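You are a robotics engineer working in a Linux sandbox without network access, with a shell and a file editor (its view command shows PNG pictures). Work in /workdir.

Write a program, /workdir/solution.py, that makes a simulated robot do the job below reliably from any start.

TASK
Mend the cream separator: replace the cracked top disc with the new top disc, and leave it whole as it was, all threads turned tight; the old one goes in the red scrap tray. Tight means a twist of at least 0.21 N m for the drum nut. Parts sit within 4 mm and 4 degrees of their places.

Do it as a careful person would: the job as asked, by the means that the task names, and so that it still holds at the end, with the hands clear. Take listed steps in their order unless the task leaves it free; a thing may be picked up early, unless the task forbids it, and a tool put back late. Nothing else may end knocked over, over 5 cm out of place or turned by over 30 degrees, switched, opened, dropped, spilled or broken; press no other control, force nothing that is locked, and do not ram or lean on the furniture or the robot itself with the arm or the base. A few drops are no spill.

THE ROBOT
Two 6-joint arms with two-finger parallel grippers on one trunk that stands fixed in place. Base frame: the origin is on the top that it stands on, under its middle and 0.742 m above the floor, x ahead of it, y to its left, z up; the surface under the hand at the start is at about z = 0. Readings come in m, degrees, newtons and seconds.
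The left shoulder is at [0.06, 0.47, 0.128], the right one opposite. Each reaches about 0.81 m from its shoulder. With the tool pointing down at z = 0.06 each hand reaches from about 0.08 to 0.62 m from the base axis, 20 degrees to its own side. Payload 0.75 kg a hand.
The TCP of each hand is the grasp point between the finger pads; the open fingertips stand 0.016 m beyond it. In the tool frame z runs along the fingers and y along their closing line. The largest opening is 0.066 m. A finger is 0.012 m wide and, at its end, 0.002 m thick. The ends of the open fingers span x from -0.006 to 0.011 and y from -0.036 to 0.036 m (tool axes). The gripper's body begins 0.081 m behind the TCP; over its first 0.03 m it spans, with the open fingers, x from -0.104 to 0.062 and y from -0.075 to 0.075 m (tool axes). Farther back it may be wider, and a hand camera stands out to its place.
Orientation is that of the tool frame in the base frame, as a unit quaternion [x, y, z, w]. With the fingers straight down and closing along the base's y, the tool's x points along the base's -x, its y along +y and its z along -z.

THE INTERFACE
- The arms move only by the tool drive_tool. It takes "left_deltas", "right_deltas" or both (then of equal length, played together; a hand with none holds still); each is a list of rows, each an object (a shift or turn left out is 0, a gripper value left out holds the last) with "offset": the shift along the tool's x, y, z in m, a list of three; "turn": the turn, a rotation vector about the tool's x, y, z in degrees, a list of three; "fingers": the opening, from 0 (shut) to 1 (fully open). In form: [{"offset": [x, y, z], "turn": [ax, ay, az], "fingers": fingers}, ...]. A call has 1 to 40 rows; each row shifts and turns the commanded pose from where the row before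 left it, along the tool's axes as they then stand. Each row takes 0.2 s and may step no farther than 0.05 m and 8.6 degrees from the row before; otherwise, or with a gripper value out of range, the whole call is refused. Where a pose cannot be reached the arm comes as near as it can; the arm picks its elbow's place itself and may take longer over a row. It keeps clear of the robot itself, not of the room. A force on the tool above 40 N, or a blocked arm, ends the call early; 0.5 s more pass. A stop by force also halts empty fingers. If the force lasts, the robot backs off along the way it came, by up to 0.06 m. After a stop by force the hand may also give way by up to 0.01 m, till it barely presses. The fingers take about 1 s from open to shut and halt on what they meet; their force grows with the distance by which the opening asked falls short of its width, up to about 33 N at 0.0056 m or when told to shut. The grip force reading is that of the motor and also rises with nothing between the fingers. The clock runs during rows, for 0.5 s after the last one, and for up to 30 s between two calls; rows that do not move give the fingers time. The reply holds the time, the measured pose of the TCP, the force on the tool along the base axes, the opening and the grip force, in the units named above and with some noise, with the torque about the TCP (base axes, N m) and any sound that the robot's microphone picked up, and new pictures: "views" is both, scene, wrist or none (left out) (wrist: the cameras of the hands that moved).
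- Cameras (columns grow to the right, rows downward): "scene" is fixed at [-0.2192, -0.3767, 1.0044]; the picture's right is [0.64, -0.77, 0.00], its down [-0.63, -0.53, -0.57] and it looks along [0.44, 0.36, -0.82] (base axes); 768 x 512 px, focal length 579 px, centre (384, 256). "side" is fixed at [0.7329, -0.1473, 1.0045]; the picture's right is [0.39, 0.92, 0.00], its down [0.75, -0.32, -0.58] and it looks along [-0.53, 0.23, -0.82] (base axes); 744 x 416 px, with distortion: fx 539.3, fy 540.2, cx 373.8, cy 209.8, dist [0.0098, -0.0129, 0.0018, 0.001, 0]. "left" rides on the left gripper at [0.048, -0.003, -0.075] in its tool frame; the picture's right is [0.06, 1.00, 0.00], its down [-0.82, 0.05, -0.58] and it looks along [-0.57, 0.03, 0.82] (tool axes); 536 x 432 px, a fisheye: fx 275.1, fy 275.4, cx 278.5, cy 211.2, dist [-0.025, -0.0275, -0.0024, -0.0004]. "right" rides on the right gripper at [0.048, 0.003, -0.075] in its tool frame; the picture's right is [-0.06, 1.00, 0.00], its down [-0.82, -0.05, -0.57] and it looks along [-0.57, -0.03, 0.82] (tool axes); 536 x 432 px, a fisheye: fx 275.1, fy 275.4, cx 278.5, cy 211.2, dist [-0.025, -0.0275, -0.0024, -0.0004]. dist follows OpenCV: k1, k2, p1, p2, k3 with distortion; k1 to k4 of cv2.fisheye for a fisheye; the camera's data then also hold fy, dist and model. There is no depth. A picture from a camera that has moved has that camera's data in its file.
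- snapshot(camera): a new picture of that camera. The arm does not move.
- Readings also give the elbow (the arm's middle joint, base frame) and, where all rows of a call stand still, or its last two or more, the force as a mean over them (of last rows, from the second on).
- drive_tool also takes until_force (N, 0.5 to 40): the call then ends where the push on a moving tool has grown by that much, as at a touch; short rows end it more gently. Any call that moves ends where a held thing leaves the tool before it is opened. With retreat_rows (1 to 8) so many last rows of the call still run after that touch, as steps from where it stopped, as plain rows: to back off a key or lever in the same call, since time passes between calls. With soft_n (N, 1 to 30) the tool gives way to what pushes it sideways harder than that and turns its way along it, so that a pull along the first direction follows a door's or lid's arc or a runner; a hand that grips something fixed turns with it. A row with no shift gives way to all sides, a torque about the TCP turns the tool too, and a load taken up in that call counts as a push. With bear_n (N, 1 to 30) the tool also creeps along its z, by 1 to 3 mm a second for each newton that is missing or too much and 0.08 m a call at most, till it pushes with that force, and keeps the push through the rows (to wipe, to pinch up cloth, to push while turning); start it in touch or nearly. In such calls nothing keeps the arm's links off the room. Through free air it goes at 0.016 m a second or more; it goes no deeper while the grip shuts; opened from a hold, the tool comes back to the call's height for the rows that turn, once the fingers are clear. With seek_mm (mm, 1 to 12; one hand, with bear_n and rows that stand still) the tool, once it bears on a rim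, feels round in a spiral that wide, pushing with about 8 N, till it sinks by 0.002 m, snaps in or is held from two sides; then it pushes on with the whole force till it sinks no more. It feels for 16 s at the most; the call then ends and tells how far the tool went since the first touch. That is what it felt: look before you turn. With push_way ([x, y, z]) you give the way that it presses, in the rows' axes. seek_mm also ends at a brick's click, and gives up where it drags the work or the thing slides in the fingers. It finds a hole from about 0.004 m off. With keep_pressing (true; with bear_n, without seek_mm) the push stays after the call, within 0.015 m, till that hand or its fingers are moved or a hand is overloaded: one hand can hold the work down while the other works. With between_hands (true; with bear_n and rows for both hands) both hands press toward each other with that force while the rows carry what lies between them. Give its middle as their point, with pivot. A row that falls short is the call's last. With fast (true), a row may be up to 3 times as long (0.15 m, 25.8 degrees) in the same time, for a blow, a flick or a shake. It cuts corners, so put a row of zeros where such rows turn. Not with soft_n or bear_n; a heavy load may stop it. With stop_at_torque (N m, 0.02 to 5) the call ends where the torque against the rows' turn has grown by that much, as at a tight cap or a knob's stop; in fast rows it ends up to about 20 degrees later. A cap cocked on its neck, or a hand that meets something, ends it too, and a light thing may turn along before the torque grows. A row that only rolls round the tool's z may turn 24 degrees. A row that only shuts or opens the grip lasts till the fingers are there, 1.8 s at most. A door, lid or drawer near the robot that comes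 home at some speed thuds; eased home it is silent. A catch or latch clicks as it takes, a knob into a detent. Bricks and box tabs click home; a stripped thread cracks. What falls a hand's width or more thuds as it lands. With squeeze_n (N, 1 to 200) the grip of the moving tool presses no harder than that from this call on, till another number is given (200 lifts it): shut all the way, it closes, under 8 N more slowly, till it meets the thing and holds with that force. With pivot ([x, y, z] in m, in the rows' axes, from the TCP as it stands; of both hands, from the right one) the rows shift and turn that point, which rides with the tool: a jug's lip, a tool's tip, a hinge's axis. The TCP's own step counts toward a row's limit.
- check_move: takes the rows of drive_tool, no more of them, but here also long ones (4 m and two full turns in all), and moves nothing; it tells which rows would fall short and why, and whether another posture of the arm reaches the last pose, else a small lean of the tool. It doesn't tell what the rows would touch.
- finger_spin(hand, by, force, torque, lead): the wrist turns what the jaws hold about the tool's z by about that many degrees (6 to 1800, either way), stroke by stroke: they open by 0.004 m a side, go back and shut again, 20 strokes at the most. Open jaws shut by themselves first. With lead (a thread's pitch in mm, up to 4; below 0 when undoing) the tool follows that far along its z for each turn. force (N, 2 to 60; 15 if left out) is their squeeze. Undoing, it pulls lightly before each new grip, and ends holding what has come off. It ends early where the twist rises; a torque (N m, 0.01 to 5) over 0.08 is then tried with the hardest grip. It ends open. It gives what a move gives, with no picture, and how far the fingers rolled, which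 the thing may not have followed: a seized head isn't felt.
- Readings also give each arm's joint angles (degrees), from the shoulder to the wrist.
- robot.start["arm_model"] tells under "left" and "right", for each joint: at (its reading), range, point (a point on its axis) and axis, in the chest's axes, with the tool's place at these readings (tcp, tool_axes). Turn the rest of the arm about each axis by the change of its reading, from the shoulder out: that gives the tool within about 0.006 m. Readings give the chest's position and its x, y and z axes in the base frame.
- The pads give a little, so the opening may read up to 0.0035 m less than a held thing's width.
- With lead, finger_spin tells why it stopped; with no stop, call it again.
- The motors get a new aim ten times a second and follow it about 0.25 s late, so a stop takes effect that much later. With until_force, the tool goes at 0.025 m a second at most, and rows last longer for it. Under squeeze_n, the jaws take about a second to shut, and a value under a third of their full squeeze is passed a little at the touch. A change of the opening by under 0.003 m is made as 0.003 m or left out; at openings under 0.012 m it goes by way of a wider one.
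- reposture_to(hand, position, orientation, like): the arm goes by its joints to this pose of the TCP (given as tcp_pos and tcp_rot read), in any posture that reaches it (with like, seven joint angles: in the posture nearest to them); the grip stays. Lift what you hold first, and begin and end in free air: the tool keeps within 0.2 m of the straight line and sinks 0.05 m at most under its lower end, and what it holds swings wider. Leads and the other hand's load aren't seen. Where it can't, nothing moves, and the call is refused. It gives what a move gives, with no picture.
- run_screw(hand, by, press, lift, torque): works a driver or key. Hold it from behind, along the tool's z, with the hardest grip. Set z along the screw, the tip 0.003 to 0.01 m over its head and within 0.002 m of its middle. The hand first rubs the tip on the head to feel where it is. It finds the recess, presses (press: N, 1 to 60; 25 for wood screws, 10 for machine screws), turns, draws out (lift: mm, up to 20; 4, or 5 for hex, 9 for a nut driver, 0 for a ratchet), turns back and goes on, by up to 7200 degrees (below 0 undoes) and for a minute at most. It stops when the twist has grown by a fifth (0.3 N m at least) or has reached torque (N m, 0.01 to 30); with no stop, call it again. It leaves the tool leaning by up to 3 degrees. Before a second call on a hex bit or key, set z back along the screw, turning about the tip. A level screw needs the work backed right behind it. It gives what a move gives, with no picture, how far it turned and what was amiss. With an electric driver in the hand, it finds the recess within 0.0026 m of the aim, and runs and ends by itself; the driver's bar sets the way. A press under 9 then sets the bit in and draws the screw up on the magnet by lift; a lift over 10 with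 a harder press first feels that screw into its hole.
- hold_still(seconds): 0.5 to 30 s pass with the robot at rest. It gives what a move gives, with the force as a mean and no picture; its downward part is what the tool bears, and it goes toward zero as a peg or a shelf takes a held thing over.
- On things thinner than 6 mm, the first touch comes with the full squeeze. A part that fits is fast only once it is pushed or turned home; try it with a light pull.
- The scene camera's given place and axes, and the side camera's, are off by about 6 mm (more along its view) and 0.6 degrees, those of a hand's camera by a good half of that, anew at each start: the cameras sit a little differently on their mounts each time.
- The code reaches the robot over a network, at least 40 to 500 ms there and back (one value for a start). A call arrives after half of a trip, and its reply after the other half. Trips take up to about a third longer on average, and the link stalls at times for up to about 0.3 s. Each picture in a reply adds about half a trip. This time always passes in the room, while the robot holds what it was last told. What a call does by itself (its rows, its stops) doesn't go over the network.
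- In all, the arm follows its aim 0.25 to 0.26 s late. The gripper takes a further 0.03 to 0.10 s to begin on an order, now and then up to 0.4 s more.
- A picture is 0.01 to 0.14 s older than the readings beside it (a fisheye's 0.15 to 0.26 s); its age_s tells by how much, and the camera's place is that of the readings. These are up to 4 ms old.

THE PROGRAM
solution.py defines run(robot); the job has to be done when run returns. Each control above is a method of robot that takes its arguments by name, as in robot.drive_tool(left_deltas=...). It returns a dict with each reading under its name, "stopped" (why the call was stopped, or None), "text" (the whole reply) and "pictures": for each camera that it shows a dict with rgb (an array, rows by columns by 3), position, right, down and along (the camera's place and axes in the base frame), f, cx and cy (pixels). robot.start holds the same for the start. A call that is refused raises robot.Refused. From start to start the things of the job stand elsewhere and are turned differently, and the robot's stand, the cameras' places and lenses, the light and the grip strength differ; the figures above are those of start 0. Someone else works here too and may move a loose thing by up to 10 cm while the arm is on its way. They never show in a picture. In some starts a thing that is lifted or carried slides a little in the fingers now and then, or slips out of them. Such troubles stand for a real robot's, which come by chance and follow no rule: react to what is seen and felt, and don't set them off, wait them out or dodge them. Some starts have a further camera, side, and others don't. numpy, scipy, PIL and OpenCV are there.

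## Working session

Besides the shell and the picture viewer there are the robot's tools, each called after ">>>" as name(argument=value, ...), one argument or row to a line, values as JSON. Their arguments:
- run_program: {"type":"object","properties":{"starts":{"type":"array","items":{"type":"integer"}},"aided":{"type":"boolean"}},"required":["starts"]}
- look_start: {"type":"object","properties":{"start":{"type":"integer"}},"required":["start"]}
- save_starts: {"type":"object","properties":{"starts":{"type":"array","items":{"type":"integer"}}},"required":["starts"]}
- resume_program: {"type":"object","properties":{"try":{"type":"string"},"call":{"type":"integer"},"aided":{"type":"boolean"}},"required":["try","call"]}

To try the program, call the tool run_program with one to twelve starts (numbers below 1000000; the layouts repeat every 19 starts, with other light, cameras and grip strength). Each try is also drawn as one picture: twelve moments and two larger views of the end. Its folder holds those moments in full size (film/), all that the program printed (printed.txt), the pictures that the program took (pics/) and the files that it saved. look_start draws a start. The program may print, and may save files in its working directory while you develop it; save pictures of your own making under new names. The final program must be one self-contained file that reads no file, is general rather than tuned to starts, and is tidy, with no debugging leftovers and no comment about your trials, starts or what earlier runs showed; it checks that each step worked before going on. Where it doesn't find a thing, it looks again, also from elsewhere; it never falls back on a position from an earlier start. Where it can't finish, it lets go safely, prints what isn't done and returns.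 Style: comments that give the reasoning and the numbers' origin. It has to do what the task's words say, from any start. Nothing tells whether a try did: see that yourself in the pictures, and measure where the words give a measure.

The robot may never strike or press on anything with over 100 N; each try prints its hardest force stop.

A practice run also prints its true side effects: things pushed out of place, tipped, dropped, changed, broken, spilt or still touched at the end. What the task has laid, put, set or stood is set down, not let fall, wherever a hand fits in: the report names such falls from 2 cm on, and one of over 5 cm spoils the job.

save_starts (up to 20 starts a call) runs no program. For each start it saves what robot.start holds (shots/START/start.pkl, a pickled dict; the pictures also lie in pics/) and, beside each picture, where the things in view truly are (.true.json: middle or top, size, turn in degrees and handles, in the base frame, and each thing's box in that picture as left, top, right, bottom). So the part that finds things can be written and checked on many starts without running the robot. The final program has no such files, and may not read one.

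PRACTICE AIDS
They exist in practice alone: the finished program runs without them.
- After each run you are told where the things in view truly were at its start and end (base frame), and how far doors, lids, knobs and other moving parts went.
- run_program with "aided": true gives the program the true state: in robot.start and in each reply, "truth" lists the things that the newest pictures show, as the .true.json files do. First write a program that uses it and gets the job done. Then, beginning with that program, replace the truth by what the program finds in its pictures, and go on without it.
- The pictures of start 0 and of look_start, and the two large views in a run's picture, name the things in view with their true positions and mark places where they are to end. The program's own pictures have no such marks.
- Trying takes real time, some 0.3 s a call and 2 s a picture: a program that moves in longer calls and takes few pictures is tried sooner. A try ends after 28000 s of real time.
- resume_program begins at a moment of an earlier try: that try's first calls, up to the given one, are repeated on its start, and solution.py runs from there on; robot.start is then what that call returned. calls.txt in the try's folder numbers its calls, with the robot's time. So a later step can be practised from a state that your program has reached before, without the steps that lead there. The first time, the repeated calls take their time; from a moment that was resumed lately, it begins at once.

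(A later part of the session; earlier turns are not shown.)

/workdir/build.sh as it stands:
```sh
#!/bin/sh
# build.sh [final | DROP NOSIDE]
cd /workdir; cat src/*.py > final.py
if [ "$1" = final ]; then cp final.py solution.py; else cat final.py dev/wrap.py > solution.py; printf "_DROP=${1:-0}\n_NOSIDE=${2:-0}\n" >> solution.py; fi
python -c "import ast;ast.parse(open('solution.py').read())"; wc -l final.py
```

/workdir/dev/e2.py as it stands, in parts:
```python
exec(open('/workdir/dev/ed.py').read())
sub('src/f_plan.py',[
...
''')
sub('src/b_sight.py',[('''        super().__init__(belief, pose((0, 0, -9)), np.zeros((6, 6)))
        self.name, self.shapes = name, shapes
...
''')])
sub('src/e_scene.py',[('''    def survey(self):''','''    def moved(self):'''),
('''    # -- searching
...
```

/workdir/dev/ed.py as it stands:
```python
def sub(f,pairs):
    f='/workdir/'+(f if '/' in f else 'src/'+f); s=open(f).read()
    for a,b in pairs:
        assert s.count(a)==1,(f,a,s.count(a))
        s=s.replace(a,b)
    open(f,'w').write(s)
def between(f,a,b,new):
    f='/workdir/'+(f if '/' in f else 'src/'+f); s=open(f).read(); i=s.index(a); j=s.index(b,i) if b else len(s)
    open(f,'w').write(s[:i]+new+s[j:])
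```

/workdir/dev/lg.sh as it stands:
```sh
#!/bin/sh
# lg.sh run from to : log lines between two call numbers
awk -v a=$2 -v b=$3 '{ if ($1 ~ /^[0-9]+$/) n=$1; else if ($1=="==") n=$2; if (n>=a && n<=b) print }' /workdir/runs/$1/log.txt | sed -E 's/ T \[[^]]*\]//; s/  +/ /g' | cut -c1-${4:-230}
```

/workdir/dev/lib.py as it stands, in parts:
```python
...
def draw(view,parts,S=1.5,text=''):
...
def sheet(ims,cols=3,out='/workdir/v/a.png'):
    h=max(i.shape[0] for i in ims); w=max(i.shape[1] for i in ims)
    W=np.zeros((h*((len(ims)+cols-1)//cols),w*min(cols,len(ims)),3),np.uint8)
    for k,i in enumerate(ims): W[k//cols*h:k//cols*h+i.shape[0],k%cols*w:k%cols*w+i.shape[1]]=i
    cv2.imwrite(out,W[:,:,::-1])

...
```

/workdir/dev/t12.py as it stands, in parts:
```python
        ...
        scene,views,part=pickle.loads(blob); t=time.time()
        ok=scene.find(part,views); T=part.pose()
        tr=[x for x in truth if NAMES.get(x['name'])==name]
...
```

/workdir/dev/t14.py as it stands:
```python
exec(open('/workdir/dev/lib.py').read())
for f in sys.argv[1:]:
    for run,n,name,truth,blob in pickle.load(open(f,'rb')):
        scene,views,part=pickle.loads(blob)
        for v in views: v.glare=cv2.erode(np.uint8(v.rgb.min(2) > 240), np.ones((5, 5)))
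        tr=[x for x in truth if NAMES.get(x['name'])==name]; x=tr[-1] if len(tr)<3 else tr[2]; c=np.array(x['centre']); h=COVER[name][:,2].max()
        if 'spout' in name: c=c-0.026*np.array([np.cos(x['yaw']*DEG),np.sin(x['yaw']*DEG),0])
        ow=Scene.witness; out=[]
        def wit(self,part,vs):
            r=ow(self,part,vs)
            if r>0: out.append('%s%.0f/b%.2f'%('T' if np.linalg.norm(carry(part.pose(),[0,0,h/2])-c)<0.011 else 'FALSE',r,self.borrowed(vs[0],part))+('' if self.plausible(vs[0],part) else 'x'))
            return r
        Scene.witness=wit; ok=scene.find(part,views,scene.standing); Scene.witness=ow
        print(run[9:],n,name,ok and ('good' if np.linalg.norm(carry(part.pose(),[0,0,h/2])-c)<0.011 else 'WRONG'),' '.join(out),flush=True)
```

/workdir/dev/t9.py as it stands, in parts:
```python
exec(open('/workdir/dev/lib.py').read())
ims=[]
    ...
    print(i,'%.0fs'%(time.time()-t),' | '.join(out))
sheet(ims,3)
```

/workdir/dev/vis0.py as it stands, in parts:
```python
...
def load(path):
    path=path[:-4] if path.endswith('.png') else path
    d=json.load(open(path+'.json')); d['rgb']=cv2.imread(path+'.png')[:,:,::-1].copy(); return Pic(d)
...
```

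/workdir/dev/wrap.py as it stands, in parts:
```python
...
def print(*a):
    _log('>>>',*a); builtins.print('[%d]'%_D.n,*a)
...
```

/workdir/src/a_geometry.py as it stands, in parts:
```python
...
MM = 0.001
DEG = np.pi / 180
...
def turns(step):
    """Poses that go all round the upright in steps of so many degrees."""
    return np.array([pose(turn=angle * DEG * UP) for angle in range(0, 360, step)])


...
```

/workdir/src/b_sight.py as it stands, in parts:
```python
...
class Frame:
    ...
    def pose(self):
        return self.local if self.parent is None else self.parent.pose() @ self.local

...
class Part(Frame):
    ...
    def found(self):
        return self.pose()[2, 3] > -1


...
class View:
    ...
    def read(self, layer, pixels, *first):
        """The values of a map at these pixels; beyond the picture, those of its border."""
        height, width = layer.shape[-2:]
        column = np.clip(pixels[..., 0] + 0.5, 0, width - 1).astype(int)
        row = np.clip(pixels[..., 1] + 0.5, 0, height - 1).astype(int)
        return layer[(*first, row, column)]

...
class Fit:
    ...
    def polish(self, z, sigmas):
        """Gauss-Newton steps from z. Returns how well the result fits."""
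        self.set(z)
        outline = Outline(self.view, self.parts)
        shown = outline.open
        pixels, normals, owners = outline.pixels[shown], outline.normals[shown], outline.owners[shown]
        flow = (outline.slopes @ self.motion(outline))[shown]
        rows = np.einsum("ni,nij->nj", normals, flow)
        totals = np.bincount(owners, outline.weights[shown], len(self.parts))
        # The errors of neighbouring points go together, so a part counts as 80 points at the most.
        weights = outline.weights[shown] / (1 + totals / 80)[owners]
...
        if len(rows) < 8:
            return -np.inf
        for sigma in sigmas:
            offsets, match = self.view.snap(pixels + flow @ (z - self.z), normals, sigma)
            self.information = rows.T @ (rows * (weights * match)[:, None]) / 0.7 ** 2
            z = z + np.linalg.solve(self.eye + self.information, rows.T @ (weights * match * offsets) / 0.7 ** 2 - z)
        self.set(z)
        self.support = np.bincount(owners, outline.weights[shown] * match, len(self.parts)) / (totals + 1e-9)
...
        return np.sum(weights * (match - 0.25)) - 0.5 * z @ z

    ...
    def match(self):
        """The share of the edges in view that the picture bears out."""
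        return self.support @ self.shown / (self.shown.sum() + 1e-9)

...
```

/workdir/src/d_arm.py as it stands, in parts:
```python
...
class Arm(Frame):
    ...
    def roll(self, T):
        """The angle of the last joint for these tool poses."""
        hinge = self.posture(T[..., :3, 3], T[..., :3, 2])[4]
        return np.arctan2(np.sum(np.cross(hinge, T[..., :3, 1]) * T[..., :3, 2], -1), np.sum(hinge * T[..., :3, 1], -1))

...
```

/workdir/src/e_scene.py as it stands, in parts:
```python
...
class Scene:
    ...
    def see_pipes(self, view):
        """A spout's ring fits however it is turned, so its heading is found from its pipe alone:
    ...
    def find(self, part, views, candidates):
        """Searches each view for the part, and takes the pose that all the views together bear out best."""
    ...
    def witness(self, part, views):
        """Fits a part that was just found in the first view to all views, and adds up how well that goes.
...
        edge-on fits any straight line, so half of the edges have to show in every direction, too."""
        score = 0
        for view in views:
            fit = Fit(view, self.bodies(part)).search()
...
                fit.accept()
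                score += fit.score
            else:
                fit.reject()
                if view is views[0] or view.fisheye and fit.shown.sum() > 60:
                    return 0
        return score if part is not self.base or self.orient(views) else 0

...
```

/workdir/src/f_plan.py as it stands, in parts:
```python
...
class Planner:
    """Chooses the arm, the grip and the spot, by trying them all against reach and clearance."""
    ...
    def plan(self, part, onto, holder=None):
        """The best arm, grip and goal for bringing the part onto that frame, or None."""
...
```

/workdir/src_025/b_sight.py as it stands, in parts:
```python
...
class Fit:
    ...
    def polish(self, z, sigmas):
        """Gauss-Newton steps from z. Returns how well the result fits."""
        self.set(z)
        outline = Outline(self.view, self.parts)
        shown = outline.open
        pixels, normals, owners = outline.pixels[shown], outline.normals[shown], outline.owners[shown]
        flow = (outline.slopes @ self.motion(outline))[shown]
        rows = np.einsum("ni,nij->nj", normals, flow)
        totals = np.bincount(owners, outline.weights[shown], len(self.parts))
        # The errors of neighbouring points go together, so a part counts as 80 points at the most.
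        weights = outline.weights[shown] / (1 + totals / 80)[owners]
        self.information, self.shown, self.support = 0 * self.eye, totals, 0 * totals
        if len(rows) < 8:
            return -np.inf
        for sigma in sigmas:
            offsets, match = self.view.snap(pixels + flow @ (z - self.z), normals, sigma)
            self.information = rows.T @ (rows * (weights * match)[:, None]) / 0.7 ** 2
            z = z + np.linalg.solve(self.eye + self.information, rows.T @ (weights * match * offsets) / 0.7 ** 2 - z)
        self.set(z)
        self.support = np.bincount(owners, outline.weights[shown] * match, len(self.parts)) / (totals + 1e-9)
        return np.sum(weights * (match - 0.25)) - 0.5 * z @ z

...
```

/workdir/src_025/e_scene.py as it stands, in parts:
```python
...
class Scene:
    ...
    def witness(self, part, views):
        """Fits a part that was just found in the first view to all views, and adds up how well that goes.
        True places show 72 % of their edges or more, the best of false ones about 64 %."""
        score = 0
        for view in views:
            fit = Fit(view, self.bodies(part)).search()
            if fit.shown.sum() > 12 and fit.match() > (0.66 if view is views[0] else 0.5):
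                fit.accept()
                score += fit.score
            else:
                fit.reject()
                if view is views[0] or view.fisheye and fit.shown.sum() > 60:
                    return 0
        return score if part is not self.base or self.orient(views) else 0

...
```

```bash
cd /workdir; export OMP_NUM_THREADS=1 OPENBLAS_NUM_THREADS=1
grep -n "weakest" src/*.py
python - <<'E'
exec(open('/workdir/dev/ed.py').read())
sub('b_sight.py',[("""        ways = np.square(normals @ turns(30)[:6, :2, 0].T) ** 2 * weights[:, None]
        self.weakest = np.min(match @ ways / (ways.sum(0) + 1e-9))
""","""        ways = (normals @ turns(30)[:6, :2, 0].T) ** 4 * weights[:, None]
        self.weakest = np.min(match @ ways / (ways.sum(0) + 1e-9))          # the support in the poorest direction
"""),
("""self.information, self.shown, self.support = 0 * self.eye, totals, 0 * totals""","""self.information, self.shown, self.support, self.weakest = 0 * self.eye, totals, 0 * totals, 0""")])
sub('e_scene.py',[("""        True places show 72 % of their edges or more, the best of false ones about 64 %.\"\"\"""",
"""        True places show 72 % of their edges or more, the best of false ones about 64 %. A rim seen
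        edge-on fits any straight line, so half of the edges have to show in every direction, too.\"\"\""""),
("""            if fit.shown.sum() > 12 and fit.match() > (0.66 if view is views[0] else 0.5):
""","""            if fit.shown.sum() > 12 and (fit.match() > 0.66 and fit.weakest > 0.5 if view is views[0] else fit.match() > 0.5):
""")])
E
sed -i 's/ok=scene.find(part,views);/ok=scene.find(part,views,scene.standing);/; s/^        scene,views,part=pickle.loads(blob)$/        scene,views,part=pickle.loads(blob)\n        for v in views: v.glare=cv2.erode(np.uint8(v.rgb.min(2) > 240), np.ones((5, 5)))/' dev/t14.py
ls cases/lost_*.pkl > v/l.txt
(python dev/t14.py $(head -7 v/l.txt) > v/b.txt 2>&1 &  python dev/t14.py $(tail -6 v/l.txt) > v/c.txt 2>&1; wait); cat v/b.txt v/c.txt | awk '{print $0}' | cut -c1-150
```

```text
src/b_sight.py:292:        self.weakest = np.min(match @ ways / (ways.sum(0) + 1e-9))
21212 233 hood good T48/b0.52 T47/b0.51
21212 391 hood good T43/b0.00 T40/b0.00 FALSE13/b1.00 FALSE26/b1.00 T43/b0.04
21212 451 nut good T29/b0.00 T18/b0.00 T29/b0.00
21212 696 bowl good T87/b0.00 T87/b0.00 T87/b0.05
18 64 yellow spout good T59/b0.28 T58/b0.29
18 280 old disc good T32/b0.13 T32/b0.13
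32323 72 yellow spout good T66/b0.00 T65/b0.00 T66/b0.07 T37/b0.07 T66/b0.07
32323 237 hood good T46/b0.00 T42/b0.00 T37/b0.00 T45/b0.00 T40/b0.00
4120 97 blue spout good T50/b0.39 T49/b0.39
4120 233 hood good T27/b0.76 T28/b0.76
4120 655 bowl good T65/b0.02 T66/b0.07 T58/b0.08
43434 108 blue spout good T71/b0.01 T70/b0.00
43434 195 nut good T27/b0.00 FALSE23/b0.98 T27/b0.00
43434 377 nut good T26/b0.00 FALSE3/b0.97 FALSE27/b0.89 T26/b0.00
43434 589 yellow spout good T71/b0.00 T70/b0.00 T71/b0.07
54545 46 bowl False 
54545 52 bowl False 
54545 56 bowl False 
6001 99 blue spout good T60/b0.01 T58/b0.01 T60/b0.04
6001 282 new disc False 
6001 288 new disc good T35/b0.46 T31/b0.45
654321 515 blue spout good T76/b0.00 T76/b0.03
654321 642 bowl good T57/b0.00 T56/b0.03 T56/b0.04
76767 271 old disc good FALSE2/b0.95x T21/b0.00
76767 277 old disc good FALSE17/b1.00x T19/b0.00
7777 242 hood good T39/b0.00 T39/b0.00 T37/b0.00 T28/b0.00
7777 268 old disc good T43/b0.13 T43/b0.14
7777 334 new disc good T40/b0.07 T39/b0.01
8123 370 nut good T19/b0.00 FALSE7/b0.90 T8/b0.00 T11/b0.00
9042 76 yellow spout good T65/b0.07 T65/b0.11 T50/b0.11
9042 101 blue spout good T36/b0.00
9042 224 hood good T30/b0.74 T29/b0.72
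98989 218 nut good T27/b0.00 FALSE4/b0.96 T27/b0.00
98989 388 nut good T25/b0.00 T18/b0.00 FALSE17/b0.97 T25/b0.03
98989 666 bowl False 
```

```bash
cd /workdir; export OMP_NUM_THREADS=1 OPENBLAS_NUM_THREADS=1
cat > dev/t17.py <<'E'
exec(open('/workdir/dev/lib.py').read())
ims=[]
for f in sys.argv[1:]:
    f,*ns=f.split(':')
    for run,n,name,truth,blob in pickle.load(open(f,'rb')):
        if ns and str(n) not in ns: continue
        scene,views,part=pickle.loads(blob)
        for v in views: v.glare=cv2.erode(np.uint8(v.rgb.min(2) > 240), np.ones((5, 5)))
        ok=scene.find(part,views,scene.lying)
        for v in views:
            try: scene.see_pipes(v)
            except Mishap as m: print(m)
        pl=Planner(scene); t=time.time(); p=pl.plan(part,scene.board)
        print(run,n,name,ok,(part.pose()[:3,3]/MM).round(0),part.pose()[:3,2],'base',(scene.base.pose()[:3,3]/MM).round(0),'%.1fs'%(time.time()-t))
        if p:
            T=part.pose()@p.grip; G=scene.board.pose()@p.goal@p.grip
            print('  cost %.1f'%p.cost,p.arm.side,(T[:3,3]/MM).round(0),'way',T[:3,2],'roll %.0f'%(p.arm.roll(T)/DEG),'->',(G[:3,3]/MM).round(0),G[:3,2],'roll %.0f'%(p.arm.roll(G)/DEG))
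        else: print('  no plan')
        ims+=[draw(v,[part] if part.found() else [],1,'%s %d'%(run,n)) for v in views]
sheet(ims,3)
E
(python dev/t17.py cases/tilt_025_start200002.pkl:113 cases/tilt_024_start54545.pkl:64 cases/tilt_024_start98989.pkl > v/b.txt 2>&1 & sed 's#sheet(ims,3)#sheet(ims,3,"/workdir/v/b.png")#' dev/t9.py > dev/t9b.py; python dev/t9b.py 0 1 2 3 4 5 6 7 8 9 10 11 12 13 14 15 16 17 18 > v/c.txt 2>&1; wait); cat v/b.txt; grep -c . v/c.txt; grep NONE v/c.txt | cut -c1-300; cut -c1-330 v/c.txt | head -5
```

```text
the blue spout points another way
025_start200002 113 blue spout True [282. 101.  52.] [-0.454  0.462  0.762] base [359.  41.  12.] 0.9s
  cost 0.1 left [252. 168.  47.] way [ 0.564 -0.457 -0.688] roll -8 -> [219. 204.  52.] [-0.014  0.131 -0.991] roll -2
024_start54545 64 bowl True [443. -89.  66.] [ 0.741 -0.413  0.529] base [365. -55.  12.] 0.1s
  cost 16.1 right [ 450. -120.  162.] way [-0.317  0.85  -0.421] roll 125 -> [ 371. -342.   82.] [ 0.272  0.521 -0.809] roll 72
024_start98989 666 bowl True [ 378. -118.   80.] [ 0.429 -0.894  0.129] base [360. -51.  12.] 0.2s
  cost -0.4 right [ 407. -173.  164.] way [-0.185  0.943 -0.277] roll -37 -> [ 404. -283.   86.] [ 0.288 -0.013 -0.958] roll 10
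21
/workdir/dev/t9b.py:15: RuntimeWarning: invalid value encountered in arccos
  out.append('%s %s %.1f L%.0f r%.0f>%.0f'%(n[:4],arm.side[0],cost,np.degrees(np.arccos(-T0[2,2])),arm.roll(T0)/DEG,arm.roll(T1)/DEG)+(' b%.0f'%(np.degrees(np.arctan2(g[1,3],g[0,3]))) if 'spout' in n else ''))
0 4s bowl l -1.3 L17 r19>-27 | yell r -0.8 L3 r46>16 b33 | blue l -0.7 L3 r-47>-51 b-33 | nut r 5.7 L0 r2>1 | hood r 1.1 L14 r3>-19 | old  r 1.1 L14 r20>26 | new  r 1.1 L15 r-29>-15 | hood r 1.0 L14 r1>3 | nut r 5.7 L0 r1>2 | blue l 0.3 L3 r-51>-47 b-33 | yell r 0.2 L3 r16>46 b33 | bowl l 0.2 L17 r-9>19
1 4s bowl l -1.3 L17 r19>-27 | yell r -0.8 L3 r46>16 b33 | blue l -0.7 L3 r-47>-52 b-33 | nut r 5.7 L0 r2>-14 | hood l 1.4 L14 r-3>15 | old  r 1.1 L14 r20>26 | new  r 1.0 L14 r3>3 | hood l 1.4 L14 r15>-3 | nut r 5.7 L0 r-14>-13 | blue l 0.3 L3 r-52>-47 b-33 | yell r 0.2 L3 r16>46 b33 | bowl l 0.2 L17 r-9>19
2 3s bowl l -0.3 L23 r-64>-46 | yell r -0.8 L3 r38>6 b33 | blue l 3.9 L21 r-57>-123 b-30 | nut r 1.4 L0 r-5>-7 | hood r 0.8 L7 r10>-9 | old  r 0.5 L7 r-6>-0 | new  r 0.5 L17 r2>-6 | hood r 0.8 L7 r-9>-6 | nut r 1.4 L0 r-7>-5 | blue l 4.4 L21 r-123>-57 b-30 | yell r 0.2 L3 r6>38 b33 | bowl l 1.2 L23 r-46>-64
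```

```bash
cd /workdir; rm -rf src_026; cp -r src src_026; ./build.sh 0 0
```

```text
1674 final.py
```

>>> run_program(
  starts=[200001,200002,200008,300001,300002,300003,300004,300005,300006,300007,300008,300009],
  aided=false,
)

```text
start 200001: the program ran to its end; ended at 1016 s after 672 calls; force stops 0; side effects: none; picture: runs/026_start200001/film.png
truly, at the start (base frame, m): new top disc middle [0.229, 0.048, 0.029], turned 121.0 degrees; skim milk spout middle [0.346, 0.069, 0.102], turned 110.0 degrees; cream spout middle [0.346, 0.021, 0.139], turned -110.0 degrees; milk bowl middle [0.355, 0.045, 0.193], turned -90.0 degrees; scrap top [0.27, -0.25, 0.016], turned -90.0 degrees; red scrap tray middle [0.27, -0.25, 0.026], turned -90.0 degrees; separator leaflet middle [0.627, 0.283, 0.133], turned -89.0 degrees
truly, at the end (base frame, m): skim milk spout middle [0.346, 0.07, 0.102], turned 110.0 degrees; cream spout middle [0.346, 0.021, 0.139], turned -109.0 degrees; milk bowl middle [0.355, 0.045, 0.193], turned -90.0 degrees; cracked top disc middle [0.272, -0.249, 0.033], turned -123.0 degrees; scrap top [0.27, -0.249, 0.016], turned -90.0 degrees; red scrap tray middle [0.27, -0.249, 0.026], turned -90.0 degrees; separator leaflet middle [0.627, 0.283, 0.133], turned -89.0 degrees
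[33] Looking again, since the base doesn't show where it was.
[217] Looking again, since the nut has slipped out of the fingers.
[672] The separator is mended.
calls 672 clock 1015.8 real 1629 cpu 139

start 200002: the program ran to its end; ended at 1045 s after 667 calls; force stops 0; side effects: none; picture: runs/026_start200002/film.png
truly, at the start (base frame, m): new top disc middle [0.177, -0.13, 0.024], turned 25.0 degrees; skim milk spout middle [0.346, 0.069, 0.102], turned 110.0 degrees; cream spout middle [0.346, 0.021, 0.139], turned -110.0 degrees; milk bowl middle [0.355, 0.045, 0.193], turned -90.0 degrees; scrap top [0.27, -0.25, 0.016], turned -90.0 degrees; red scrap tray middle [0.27, -0.25, 0.026], turned -90.0 degrees
truly, at the end (base frame, m): skim milk spout middle [0.348, 0.068, 0.102], turned 110.0 degrees; cream spout middle [0.347, 0.02, 0.139], turned -110.0 degrees; milk bowl middle [0.358, 0.044, 0.193], turned -75.0 degrees; cracked top disc middle [0.271, -0.249, 0.033], turned -124.0 degrees; scrap top [0.27, -0.25, 0.016], turned -90.0 degrees; red scrap tray middle [0.27, -0.25, 0.026], turned -90.0 degrees
[313] The new disc is held up 33 mm above its place.
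[337] The new disc is held up 20 mm above its place.
[667] The separator is mended.
calls 667 clock 1044.5 real 1634 cpu 122

start 200008: the program ran to its end; ended at 950 s after 618 calls; force stops 0; side effects: none; picture: runs/026_start200008/film.png
truly, at the start (base frame, m): new top disc middle [0.206, -0.109, 0.029], turned 54.0 degrees; skim milk spout middle [0.346, -0.031, 0.102], turned 110.0 degrees; cream spout middle [0.346, -0.079, 0.139], turned -110.0 degrees; milk bowl middle [0.355, -0.055, 0.193], turned -90.0 degrees; scrap top [0.27, -0.35, 0.016], turned -90.0 degrees; red scrap tray middle [0.27, -0.35, 0.026], turned -90.0 degrees; separator base middle [0.355, -0.055, 0.084], turned -90.0 degrees; separator board middle [0.355, -0.055, 0.006], turned -90.0 degrees
truly, at the end (base frame, m): skim milk spout middle [0.347, -0.031, 0.102], turned 110.0 degrees; cream spout middle [0.346, -0.08, 0.139], turned -110.0 degrees; milk bowl middle [0.355, -0.056, 0.193], turned -89.0 degrees; cracked top disc middle [0.271, -0.349, 0.033], turned -123.0 degrees; scrap top [0.27, -0.35, 0.016], turned -90.0 degrees; red scrap tray middle [0.27, -0.35, 0.026], turned -90.0 degrees
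[618] The separator is mended.
calls 618 clock 949.5 real 1513 cpu 119

start 300001: the program ran to its end; ended at 1101 s after 588 calls; force stops 0; side effects: none; picture: runs/026_start300001/film.png
truly, at the start (base frame, m): new top disc middle [0.176, -0.189, 0.024], turned -19.0 degrees; skim milk spout middle [0.346, -0.031, 0.102], turned 110.0 degrees; cream spout middle [0.346, -0.079, 0.139], turned -110.0 degrees; milk bowl middle [0.355, -0.055, 0.193], turned -90.0 degrees; scrap top [0.316, -0.266, 0.016], turned -24.0 degrees; red scrap tray middle [0.316, -0.266, 0.026], turned -24.0 degrees; separator base middle [0.355, -0.055, 0.084], turned -90.0 degrees; separator board middle [0.355, -0.055, 0.006], turned -90.0 degrees
truly, at the end (base frame, m): skim milk spout middle [0.346, -0.03, 0.102], turned 110.0 degrees; cream spout middle [0.346, -0.08, 0.139], turned -110.0 degrees; milk bowl middle [0.354, -0.056, 0.193], turned -89.0 degrees; cracked top disc middle [0.317, -0.266, 0.033], turned -119.0 degrees; scrap top [0.316, -0.266, 0.016], turned -25.0 degrees; red scrap tray middle [0.316, -0.266, 0.026], turned -25.0 degrees
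[272] Looking again, since the new disc doesn't show where it was.
[588] The separator is mended.
calls 588 clock 1101.1 real 1639 cpu 113

start 300002: the program ran to its end; ended at 1129 s after 647 calls; force stops 0; side effects: none; picture: runs/026_start300002/film.png
truly, at the start (base frame, m): new top disc middle [0.18, -0.174, 0.024], turned -36.0 degrees; skim milk spout middle [0.346, -0.03, 0.102], turned 110.0 degrees; cream spout middle [0.346, -0.079, 0.139], turned -110.0 degrees; milk bowl middle [0.355, -0.055, 0.193], turned -90.0 degrees; scrap top [0.27, -0.35, 0.016], turned -90.0 degrees; separator base middle [0.355, -0.055, 0.084], turned -90.0 degrees; red scrap tray middle [0.27, -0.35, 0.026], turned -90.0 degrees; separator board middle [0.355, -0.055, 0.006], turned -90.0 degrees
truly, at the end (base frame, m): skim milk spout middle [0.346, -0.03, 0.102], turned 110.0 degrees; cream spout middle [0.347, -0.08, 0.139], turned -110.0 degrees; milk bowl middle [0.355, -0.056, 0.193], turned -105.0 degrees; cracked top disc middle [0.271, -0.35, 0.033], turned -123.0 degrees; scrap top [0.27, -0.35, 0.016], turned -90.0 degrees; red scrap tray middle [0.27, -0.35, 0.026], turned -90.0 degrees
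[308] The new disc is held up 19 mm above its place.
[647] The separator is mended.
calls 647 clock 1129.2 real 1655 cpu 113

start 300003: the program ran to its end; ended at 1262 s after 611 calls; force stops 0; side effects: none; picture: runs/026_start300003/film.png
truly, at the start (base frame, m): new top disc middle [0.228, -0.093, 0.029], turned -164.0 degrees; skim milk spout middle [0.346, 0.069, 0.102], turned 110.0 degrees; cream spout middle [0.346, 0.021, 0.139], turned -110.0 degrees; milk bowl middle [0.355, 0.045, 0.193], turned -90.0 degrees; scrap top [0.27, -0.25, 0.016], turned -90.0 degrees; red scrap tray middle [0.27, -0.25, 0.026], turned -90.0 degrees; separator leaflet middle [0.63, 0.321, 0.133], turned -91.0 degrees
truly, at the end (base frame, m): skim milk spout middle [0.347, 0.069, 0.102], turned 109.0 degrees; cream spout middle [0.347, 0.021, 0.139], turned -110.0 degrees; milk bowl middle [0.355, 0.044, 0.193], turned -75.0 degrees; cracked top disc middle [0.27, -0.254, 0.033], turned -95.0 degrees; scrap top [0.27, -0.25, 0.016], turned -90.0 degrees; red scrap tray middle [0.27, -0.25, 0.026], turned -90.0 degrees; separator leaflet middle [0.63, 0.321, 0.133], turned -91.0 degrees
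[611] The separator is mended.
calls 611 clock 1262.2 real 1799 cpu 112

start 300004: the program ran to its end; ended at 982 s after 631 calls; force stops 0; side effects: none; picture: runs/026_start300004/film.png
truly, at the start (base frame, m): new top disc middle [0.25, -0.122, 0.029], turned 87.0 degrees; skim milk spout middle [0.346, 0.069, 0.102], turned 110.0 degrees; cream spout middle [0.346, 0.021, 0.139], turned -110.0 degrees; milk bowl middle [0.355, 0.045, 0.193], turned -90.0 degrees; scrap top [0.27, -0.25, 0.016], turned -90.0 degrees; red scrap tray middle [0.27, -0.25, 0.026], turned -90.0 degrees; separator leaflet middle [0.634, 0.274, 0.133], turned -90.0 degrees
truly, at the end (base frame, m): skim milk spout middle [0.347, 0.07, 0.102], turned 110.0 degrees; cream spout middle [0.347, 0.02, 0.139], turned -109.0 degrees; milk bowl middle [0.356, 0.046, 0.193], turned -75.0 degrees; cracked top disc middle [0.267, -0.25, 0.033], turned -94.0 degrees; scrap top [0.27, -0.25, 0.016], turned -90.0 degrees; red scrap tray middle [0.27, -0.25, 0.026], turned -90.0 degrees; separator leaflet middle [0.634, 0.274, 0.133], turned -90.0 degrees
[533] Looking again, since the yellow spout doesn't show where it was.
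[543] Looking again, since the yellow spout points another way.
[631] The separator is mended.
calls 631 clock 981.5 real 1523 cpu 120

start 300005: the program ran to its end; ended at 1199 s after 602 calls; force stops 0; side effects: none; picture: runs/026_start300005/film.png
truly, at the start (base frame, m): new top disc middle [0.206, -0.109, 0.029], turned 54.0 degrees; skim milk spout middle [0.346, -0.031, 0.102], turned 110.0 degrees; cream spout middle [0.346, -0.079, 0.139], turned -110.0 degrees; milk bowl middle [0.355, -0.055, 0.193], turned -90.0 degrees; scrap top [0.27, -0.35, 0.016], turned -90.0 degrees; red scrap tray middle [0.27, -0.35, 0.026], turned -90.0 degrees; separator base middle [0.355, -0.055, 0.084], turned -90.0 degrees
truly, at the end (base frame, m): drum hood middle [0.355, -0.055, 0.123], turned -105.0 degrees; skim milk spout middle [0.346, -0.03, 0.102], turned 110.0 degrees; cream spout middle [0.346, -0.08, 0.139], turned -109.0 degrees; milk bowl middle [0.356, -0.054, 0.193], turned -90.0 degrees; drum nut middle [0.355, -0.055, 0.15], turned -164.0 degrees; cracked top disc middle [0.271, -0.35, 0.033], turned -126.0 degrees; scrap top [0.27, -0.35, 0.016], turned -90.0 degrees; red scrap tray middle [0.27, -0.35, 0.026], turned -90.0 degrees
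[602] The separator is mended.
calls 602 clock 1198.3 real 1721 cpu 116

start 300006: the program ran to its end; ended at 1000 s after 603 calls; force stops 0; side effects: none; picture: runs/026_start300006/film.png
truly, at the start (base frame, m): new top disc middle [0.232, -0.192, 0.029], turned -169.0 degrees; skim milk spout middle [0.346, -0.03, 0.102], turned 110.0 degrees; cream spout middle [0.346, -0.079, 0.139], turned -110.0 degrees; milk bowl middle [0.355, -0.055, 0.193], turned -90.0 degrees; scrap top [0.27, -0.35, 0.016], turned -90.0 degrees; red scrap tray middle [0.27, -0.35, 0.026], turned -90.0 degrees; separator base middle [0.355, -0.055, 0.084], turned -90.0 degrees
truly, at the end (base frame, m): drum hood middle [0.355, -0.054, 0.123], turned -105.0 degrees; skim milk spout middle [0.345, -0.03, 0.102], turned 110.0 degrees; cream spout middle [0.346, -0.078, 0.139], turned -110.0 degrees; milk bowl middle [0.356, -0.054, 0.193], turned -91.0 degrees; drum nut middle [0.354, -0.054, 0.15], turned -110.0 degrees; cracked top disc middle [0.271, -0.35, 0.033], turned -127.0 degrees; scrap top [0.27, -0.35, 0.016], turned -90.0 degrees; red scrap tray middle [0.27, -0.35, 0.026], turned -90.0 degrees
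[121] The blue spout is held up 7 mm above its place.
[121] Looking again, since the blue spout doesn't go down.
[332] The new disc is held up 16 mm above its place.
[603] The separator is mended.
calls 603 clock 1000.1 real 1522 cpu 121

start 300007: the program ran to its end; ended at 995 s after 596 calls; force stops 0; side effects: none; picture: runs/026_start300007/film.png
truly, at the start (base frame, m): new top disc middle [0.204, -0.11, 0.029], turned 123.0 degrees; skim milk spout middle [0.346, 0.069, 0.102], turned 110.0 degrees; cream spout middle [0.346, 0.021, 0.139], turned -110.0 degrees; milk bowl middle [0.355, 0.045, 0.193], turned -90.0 degrees; scrap top [0.27, -0.25, 0.016], turned -90.0 degrees; red scrap tray middle [0.27, -0.25, 0.026], turned -90.0 degrees; separator base middle [0.355, 0.045, 0.084], turned -90.0 degrees; separator leaflet middle [0.625, 0.265, 0.133], turned -90.0 degrees; separator board middle [0.355, 0.045, 0.006], turned -90.0 degrees
truly, at the end (base frame, m): skim milk spout middle [0.347, 0.069, 0.102], turned 110.0 degrees; cream spout middle [0.346, 0.02, 0.139], turned -110.0 degrees; milk bowl middle [0.354, 0.044, 0.193], turned -74.0 degrees; cracked top disc middle [0.272, -0.25, 0.033], turned -126.0 degrees; scrap top [0.27, -0.25, 0.016], turned -90.0 degrees; red scrap tray middle [0.27, -0.25, 0.026], turned -90.0 degrees; separator leaflet middle [0.625, 0.265, 0.133], turned -90.0 degrees
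[305] The new disc is held up 19 mm above its place.
[324] Looking again, since the new disc doesn't show where it was set down.
[596] The separator is mended.
calls 596 clock 995.4 real 1560 cpu 124

start 300008: the program ran to its end; ended at 1033 s after 615 calls; force stops 0; side effects: none; picture: runs/026_start300008/film.png
truly, at the start (base frame, m): new top disc middle [0.253, -0.141, 0.029], turned 93.0 degrees; skim milk spout middle [0.346, 0.069, 0.102], turned 110.0 degrees; cream spout middle [0.346, 0.021, 0.139], turned -110.0 degrees; milk bowl middle [0.355, 0.045, 0.193], turned -90.0 degrees; scrap top [0.27, -0.25, 0.016], turned -90.0 degrees; red scrap tray middle [0.27, -0.25, 0.026], turned -90.0 degrees
truly, at the end (base frame, m): skim milk spout middle [0.347, 0.07, 0.102], turned 110.0 degrees; cream spout middle [0.346, 0.021, 0.139], turned -110.0 degrees; milk bowl middle [0.355, 0.045, 0.193], turned -90.0 degrees; cracked top disc middle [0.27, -0.249, 0.033], turned -91.0 degrees; scrap top [0.27, -0.25, 0.016], turned -90.0 degrees; red scrap tray middle [0.27, -0.25, 0.026], turned -90.0 degrees; separator leaflet middle [0.627, 0.26, 0.133], turned -90.0 degrees
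[615] The separator is mended.
calls 615 clock 1032.6 real 1549 cpu 117

start 300009: the program ran to its end; ended at 981 s after 597 calls; force stops 0; side effects: none; picture: runs/026_start300009/film.png
truly, at the start (base frame, m): new top disc middle [0.329, -0.228, 0.029], turned -88.0 degrees; skim milk spout middle [0.346, -0.031, 0.102], turned 110.0 degrees; cream spout middle [0.346, -0.079, 0.139], turned -110.0 degrees; milk bowl middle [0.355, -0.055, 0.193], turned -90.0 degrees; scrap top [0.27, -0.35, 0.016], turned -90.0 degrees; red scrap tray middle [0.27, -0.35, 0.026], turned -90.0 degrees; separator base middle [0.355, -0.055, 0.084], turned -90.0 degrees
truly, at the end (base frame, m): drum hood middle [0.354, -0.054, 0.123], turned -75.0 degrees; skim milk spout middle [0.346, -0.03, 0.102], turned 111.0 degrees; cream spout middle [0.346, -0.079, 0.139], turned -110.0 degrees; milk bowl middle [0.356, -0.054, 0.193], turned -90.0 degrees; drum nut middle [0.355, -0.055, 0.15], turned -142.0 degrees; cracked top disc middle [0.27, -0.35, 0.033], turned -120.0 degrees; scrap top [0.27, -0.35, 0.016], turned -90.0 degrees; red scrap tray middle [0.27, -0.35, 0.026], turned -90.0 degrees
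[597] The separator is mended.
calls 597 clock 981.0 real 1472 cpu 116
```

```bash
cd /workdir; for r in runs/026_*; do echo $(basename $r) $(grep -h "TWIST" $r/log.txt | awk '{print $2}' | tr '\n' ' ') nut $(grep -h " NUT " $r/log.txt | tail -1 | awk '{print $2}'); done; sh dev/lg.sh 026_start300006 108 124 200
```

```text
026_start200001 0.07233842371282617 0.07052784228538969 0.3981413988703209 nut -0.5
026_start200002 0.04704688522032393 0.06577060813680954 0.3942065993747711 nut -0.3
026_start200008 0.061724079674105925 0.0810380509280104 0.383910676524843 nut -0.8
026_start300001 0.06528605346711455 0.06715430276265646 0.4017651183751291 nut -0.2
026_start300002 0.07488593397340576 0.3371974703304182 0.41590486331131077 nut -0.2
026_start300003 0.07439721646040817 0.062020076185524735 0.47107704003040785 nut -0.2
026_start300004 0.059537311730945064 0.07633808932133632 0.46863397590168776 nut -0.3
026_start300005 0.07234512274838033 0.07243486884791919 0.41981209165031774 nut -0.6
026_start300006 0.07738624557656405 0.446167985718655 nut -0.4
026_start300007 0.06363845312877871 0.07344052282876277 0.4148434008278599 nut -0.3
026_start300008 0.06976937066570736 0.06246787437221618 0.43154048013120844 nut -0.2
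026_start300009 0.060708818349555514 0.45467295288138176 nut -0.3
 108 170s l 3 d [-4.1 -0.3 -9.2] [-0. -0. -0.1] -> [360.7 -0.4 129.5] F [-2.5, 2.7, -1.0] op 2.6 32.8 j 60.6 
 see hand True 37/0.86/n294/z1.4 blue spout [362.5 -54.6 91.8] tilt 3.8 yaw 113.7 
 == 109 sight left base
 see hand True 45/0.75/n183/z0.7 base [360.7 -54.3 12. ] tilt 0.1 yaw 0.3 
 see hand True 18/0.77/n71/z1.6 PIPE blue spout [362.4 -54.6 91.8] tilt 3.8 yaw 114.8 seat 110.3
 held rel aim [ 1.8 -0.4 79.8] [ -2. 3.9 114.4]
 110 172s l 5 d [-12.9 -0.3 -28.4] [-2.6 -0.1 3.2] -> [361.3 -0.7 163.1] F [-2.0, 4.4, -1.5] op 2.6 33.3 j 56.3 
 see hand True 39/0.85/n339/z0.3 blue spout [361.1 -52.9 121.8] tilt 0.8 yaw 112.6 
 == 111 sight left base
 see hand True 65/0.83/n245/z1.0 base [360.8 -54.5 12. ] tilt 0.1 yaw 0.3 
 see hand True 19/0.76/n71/z1.0 PIPE blue spout [360.8 -52.9 122.1] tilt 0.8 yaw 112.7 seat 110.3
 held rel aim [ 0.1 1.5 110.1] [ -0.7 0.4 112.3]
 == 111 put left blue spout board 
 == 111 bring left blue spout board 
 == 111 travel left 
 112 174s l 4 d [-23.8 1.6 -54.2] [-0.3 0. -0.7] -> [360.7 2.7 222.7] F [-1.6, 3.5, -3.3] op 2.6 33.2 j 52.8 
 113 177s l 12 d [ 28.8 309.6 13.8] [-3.6 1.7 -5.8] -> [396.8 306.8 209.8] F [2.4, -1.2, 0.6] op 2.6 33.4 j 32.7 
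 see hand True 38/0.84/n350/z0.3 blue spout [395.3 251.2 169. ] tilt 0.5 yaw 120.1 
 see hand True 18/0.74/n72/z1.0 PIPE blue spout [395.2 251.2 169. ] tilt 0.5 yaw 120.1 seat 110.3
 held rel aim [ 37.5 304.1 169.5] [ 0.5 0.5 119.7]
 missing False 54/0.83/n168/z0.3 41/0.73/n147/z0.2 base [360.8 -54.5 12. ] tilt 0.1 yaw 0.3
 missing False 15/0.71/n55/z0.5 19/0.74/n75/z0.5 tray [ 276.1 -352.1 12. ] tilt 0.0 yaw 90.6
 missing False 17/0.80/n53/z0.1 16/0.79/n46/z0.1 new disc [ 238.3 -192.1 12. ] tilt 0.1 yaw -0.5
 missing False 34/0.86/n185/z0.1 25/0.75/n136/z0.2 yellow spout [ 450.2 -185.6 12.2] tilt 0.2 yaw -149.3
 missing False 16/0.78/n48/z0.6 24/0.75/n127/z0.7 bowl [ 440.5 -354.2 12.7] tilt 0.1 yaw -59.7
 PIPE TURN blue spout 0 1.00
 see fixed True 13/0.89/n27/z0.3 PIPE yellow spout [ 450.2 -185.6 12.2] tilt 0.2 yaw -149.3 seat -109.6
 see fixed True 11/0.85/n25/z0.4 PIPE yellow spout [ 450.2 -185.5 12.2] tilt 0.2 yaw -149.3 seat -109.6
 117 182s l 6 d [ 51.2 -1.8 117.1] [ 0.7 -0.2 0.9] -> [394.9 309.8 92.1] F [0.1, 0.3, 0.6] op 2.6 33.2 j 39.5 
 == 117 align left board 
 118 185s l 13 d [10.3 -1.9 20.8] [-0.2 0.8 0.6] {'until_force': 10} -> [393.5 309.1 67.8] F [0.0, 0.0, 0.6] op 2.6 33.2 j 40.7 
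 see hand True 39/0.85/n350/z0.3 blue spout [394.6 257.1 27.7] tilt 0.4 yaw 120.4 
 see hand True 18/0.73/n71/z0.7 PIPE blue spout [394.6 257.1 27.7] tilt 0.3 yaw 120.3 seat 110.3
 held rel aim [ 36.9 310.2 28.2] [ -0.2 0.1 120. ]
 miss [-0.9 -0.3 -1.2] 0.2 deg True
 120 188s l 6 d [ 3.9 -1. 7.1] [-0.1 0.1 0.1] {'until_force': 10} -> [392.3 308.8 59.5] F [-0.8, 0.8, -0.5] op 2.6 32.8 j 41.8 
 121 190s l 6 d [ 2.5 -1. 7.8] [ 0. -0.1 0.2] {'until_force': 10} -> [394.9 307.3 58.2] F [-0.2, 0.3, 3.4] op 2.4 32.9 j 41.9 stopped in row 6 (left hand): the force on the tool changed by as much as 
 lower left 6.8
>>> The blue spout is held up 7 mm above its place.
>>> Looking again, since the blue spout doesn't go down.
 == 121 take_stock
 == 121 go_home left
 == 121 travel left 
 122 192s l 10 d [ -64.7 8.3 -149.7] [-1.3 -0.5 -1.4] -> [397.2 310.5 211.9] F [0.6, 0.0, -2.4] op 2.4 33.4 j 32.7 
 123 193s l 2 d [-3.4 1.3 -8.8] [ 0.8 -1.1 -0.3] -> [395.8 309.5 223.1] F [-0.2, -0.4, -1.6] op 2.4 33.3 j 31.9 
 124 196s l 8 d [104.3 116.6 -95.1] [-0.1 21.8 5.2] -> [283.8 437.6 297.5] F [1.0, 0.6, -2.7] op 2.4 32.9 j 1.9 
 == 124 go_home right
 missing False 54/0.83/n168/z0.3 42/0.73/n147/z0.2 base [360.8 -54.5 12. ] tilt 0.1 yaw 0.4
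 missing False 15/0.72/n54/z0.5 19/0.76/n75/z1.3 tray [ 276. -352.1 12. ] tilt 0.0 yaw 90.6
 missing False 17/0.79/n53/z0.1 16/0.78/n46/z0.1 new disc [ 238.3 -192.1 12. ] tilt 0.1 yaw -0.5
 missing False 34/0.86/n185/z0.1 25/0.75/n136/z0.2 yellow spout [ 450.2 -185.5 12.2] tilt 0.2 yaw -149.3
 missing False 16/0.78/n48/z0.5 24/0.74/n127/z0.8 bowl [ 440.5 -354.1 12.7] tilt 0.1 yaw -59.7
 see fixed True 7/0.84/n16/z1.5 PIPE blue spout [259. 375.8 260.1] tilt 19.7 yaw 112.1 seat 110.4
 see fixed True 13/0.89/n27/z0.2 PIPE yellow spout [ 449.5 -184.4 12.1] tilt 0.2 yaw -149.2 seat -109.5
 see fixed True 11/0.85/n25/z0.2 PIPE yellow spout [ 449.5 -184.3 12.1] tilt 0.2 yaw -149.2 seat -109.5
 STOCK ['old disc'] old disc [ 0. -0. -0.] [ 0. 0. -0.] | hood [ 0. -0. -0.] [ 0. -0. -0.] | nut [ 0.1 0. -0. ] [ 0.1 -0. 0. ]
```

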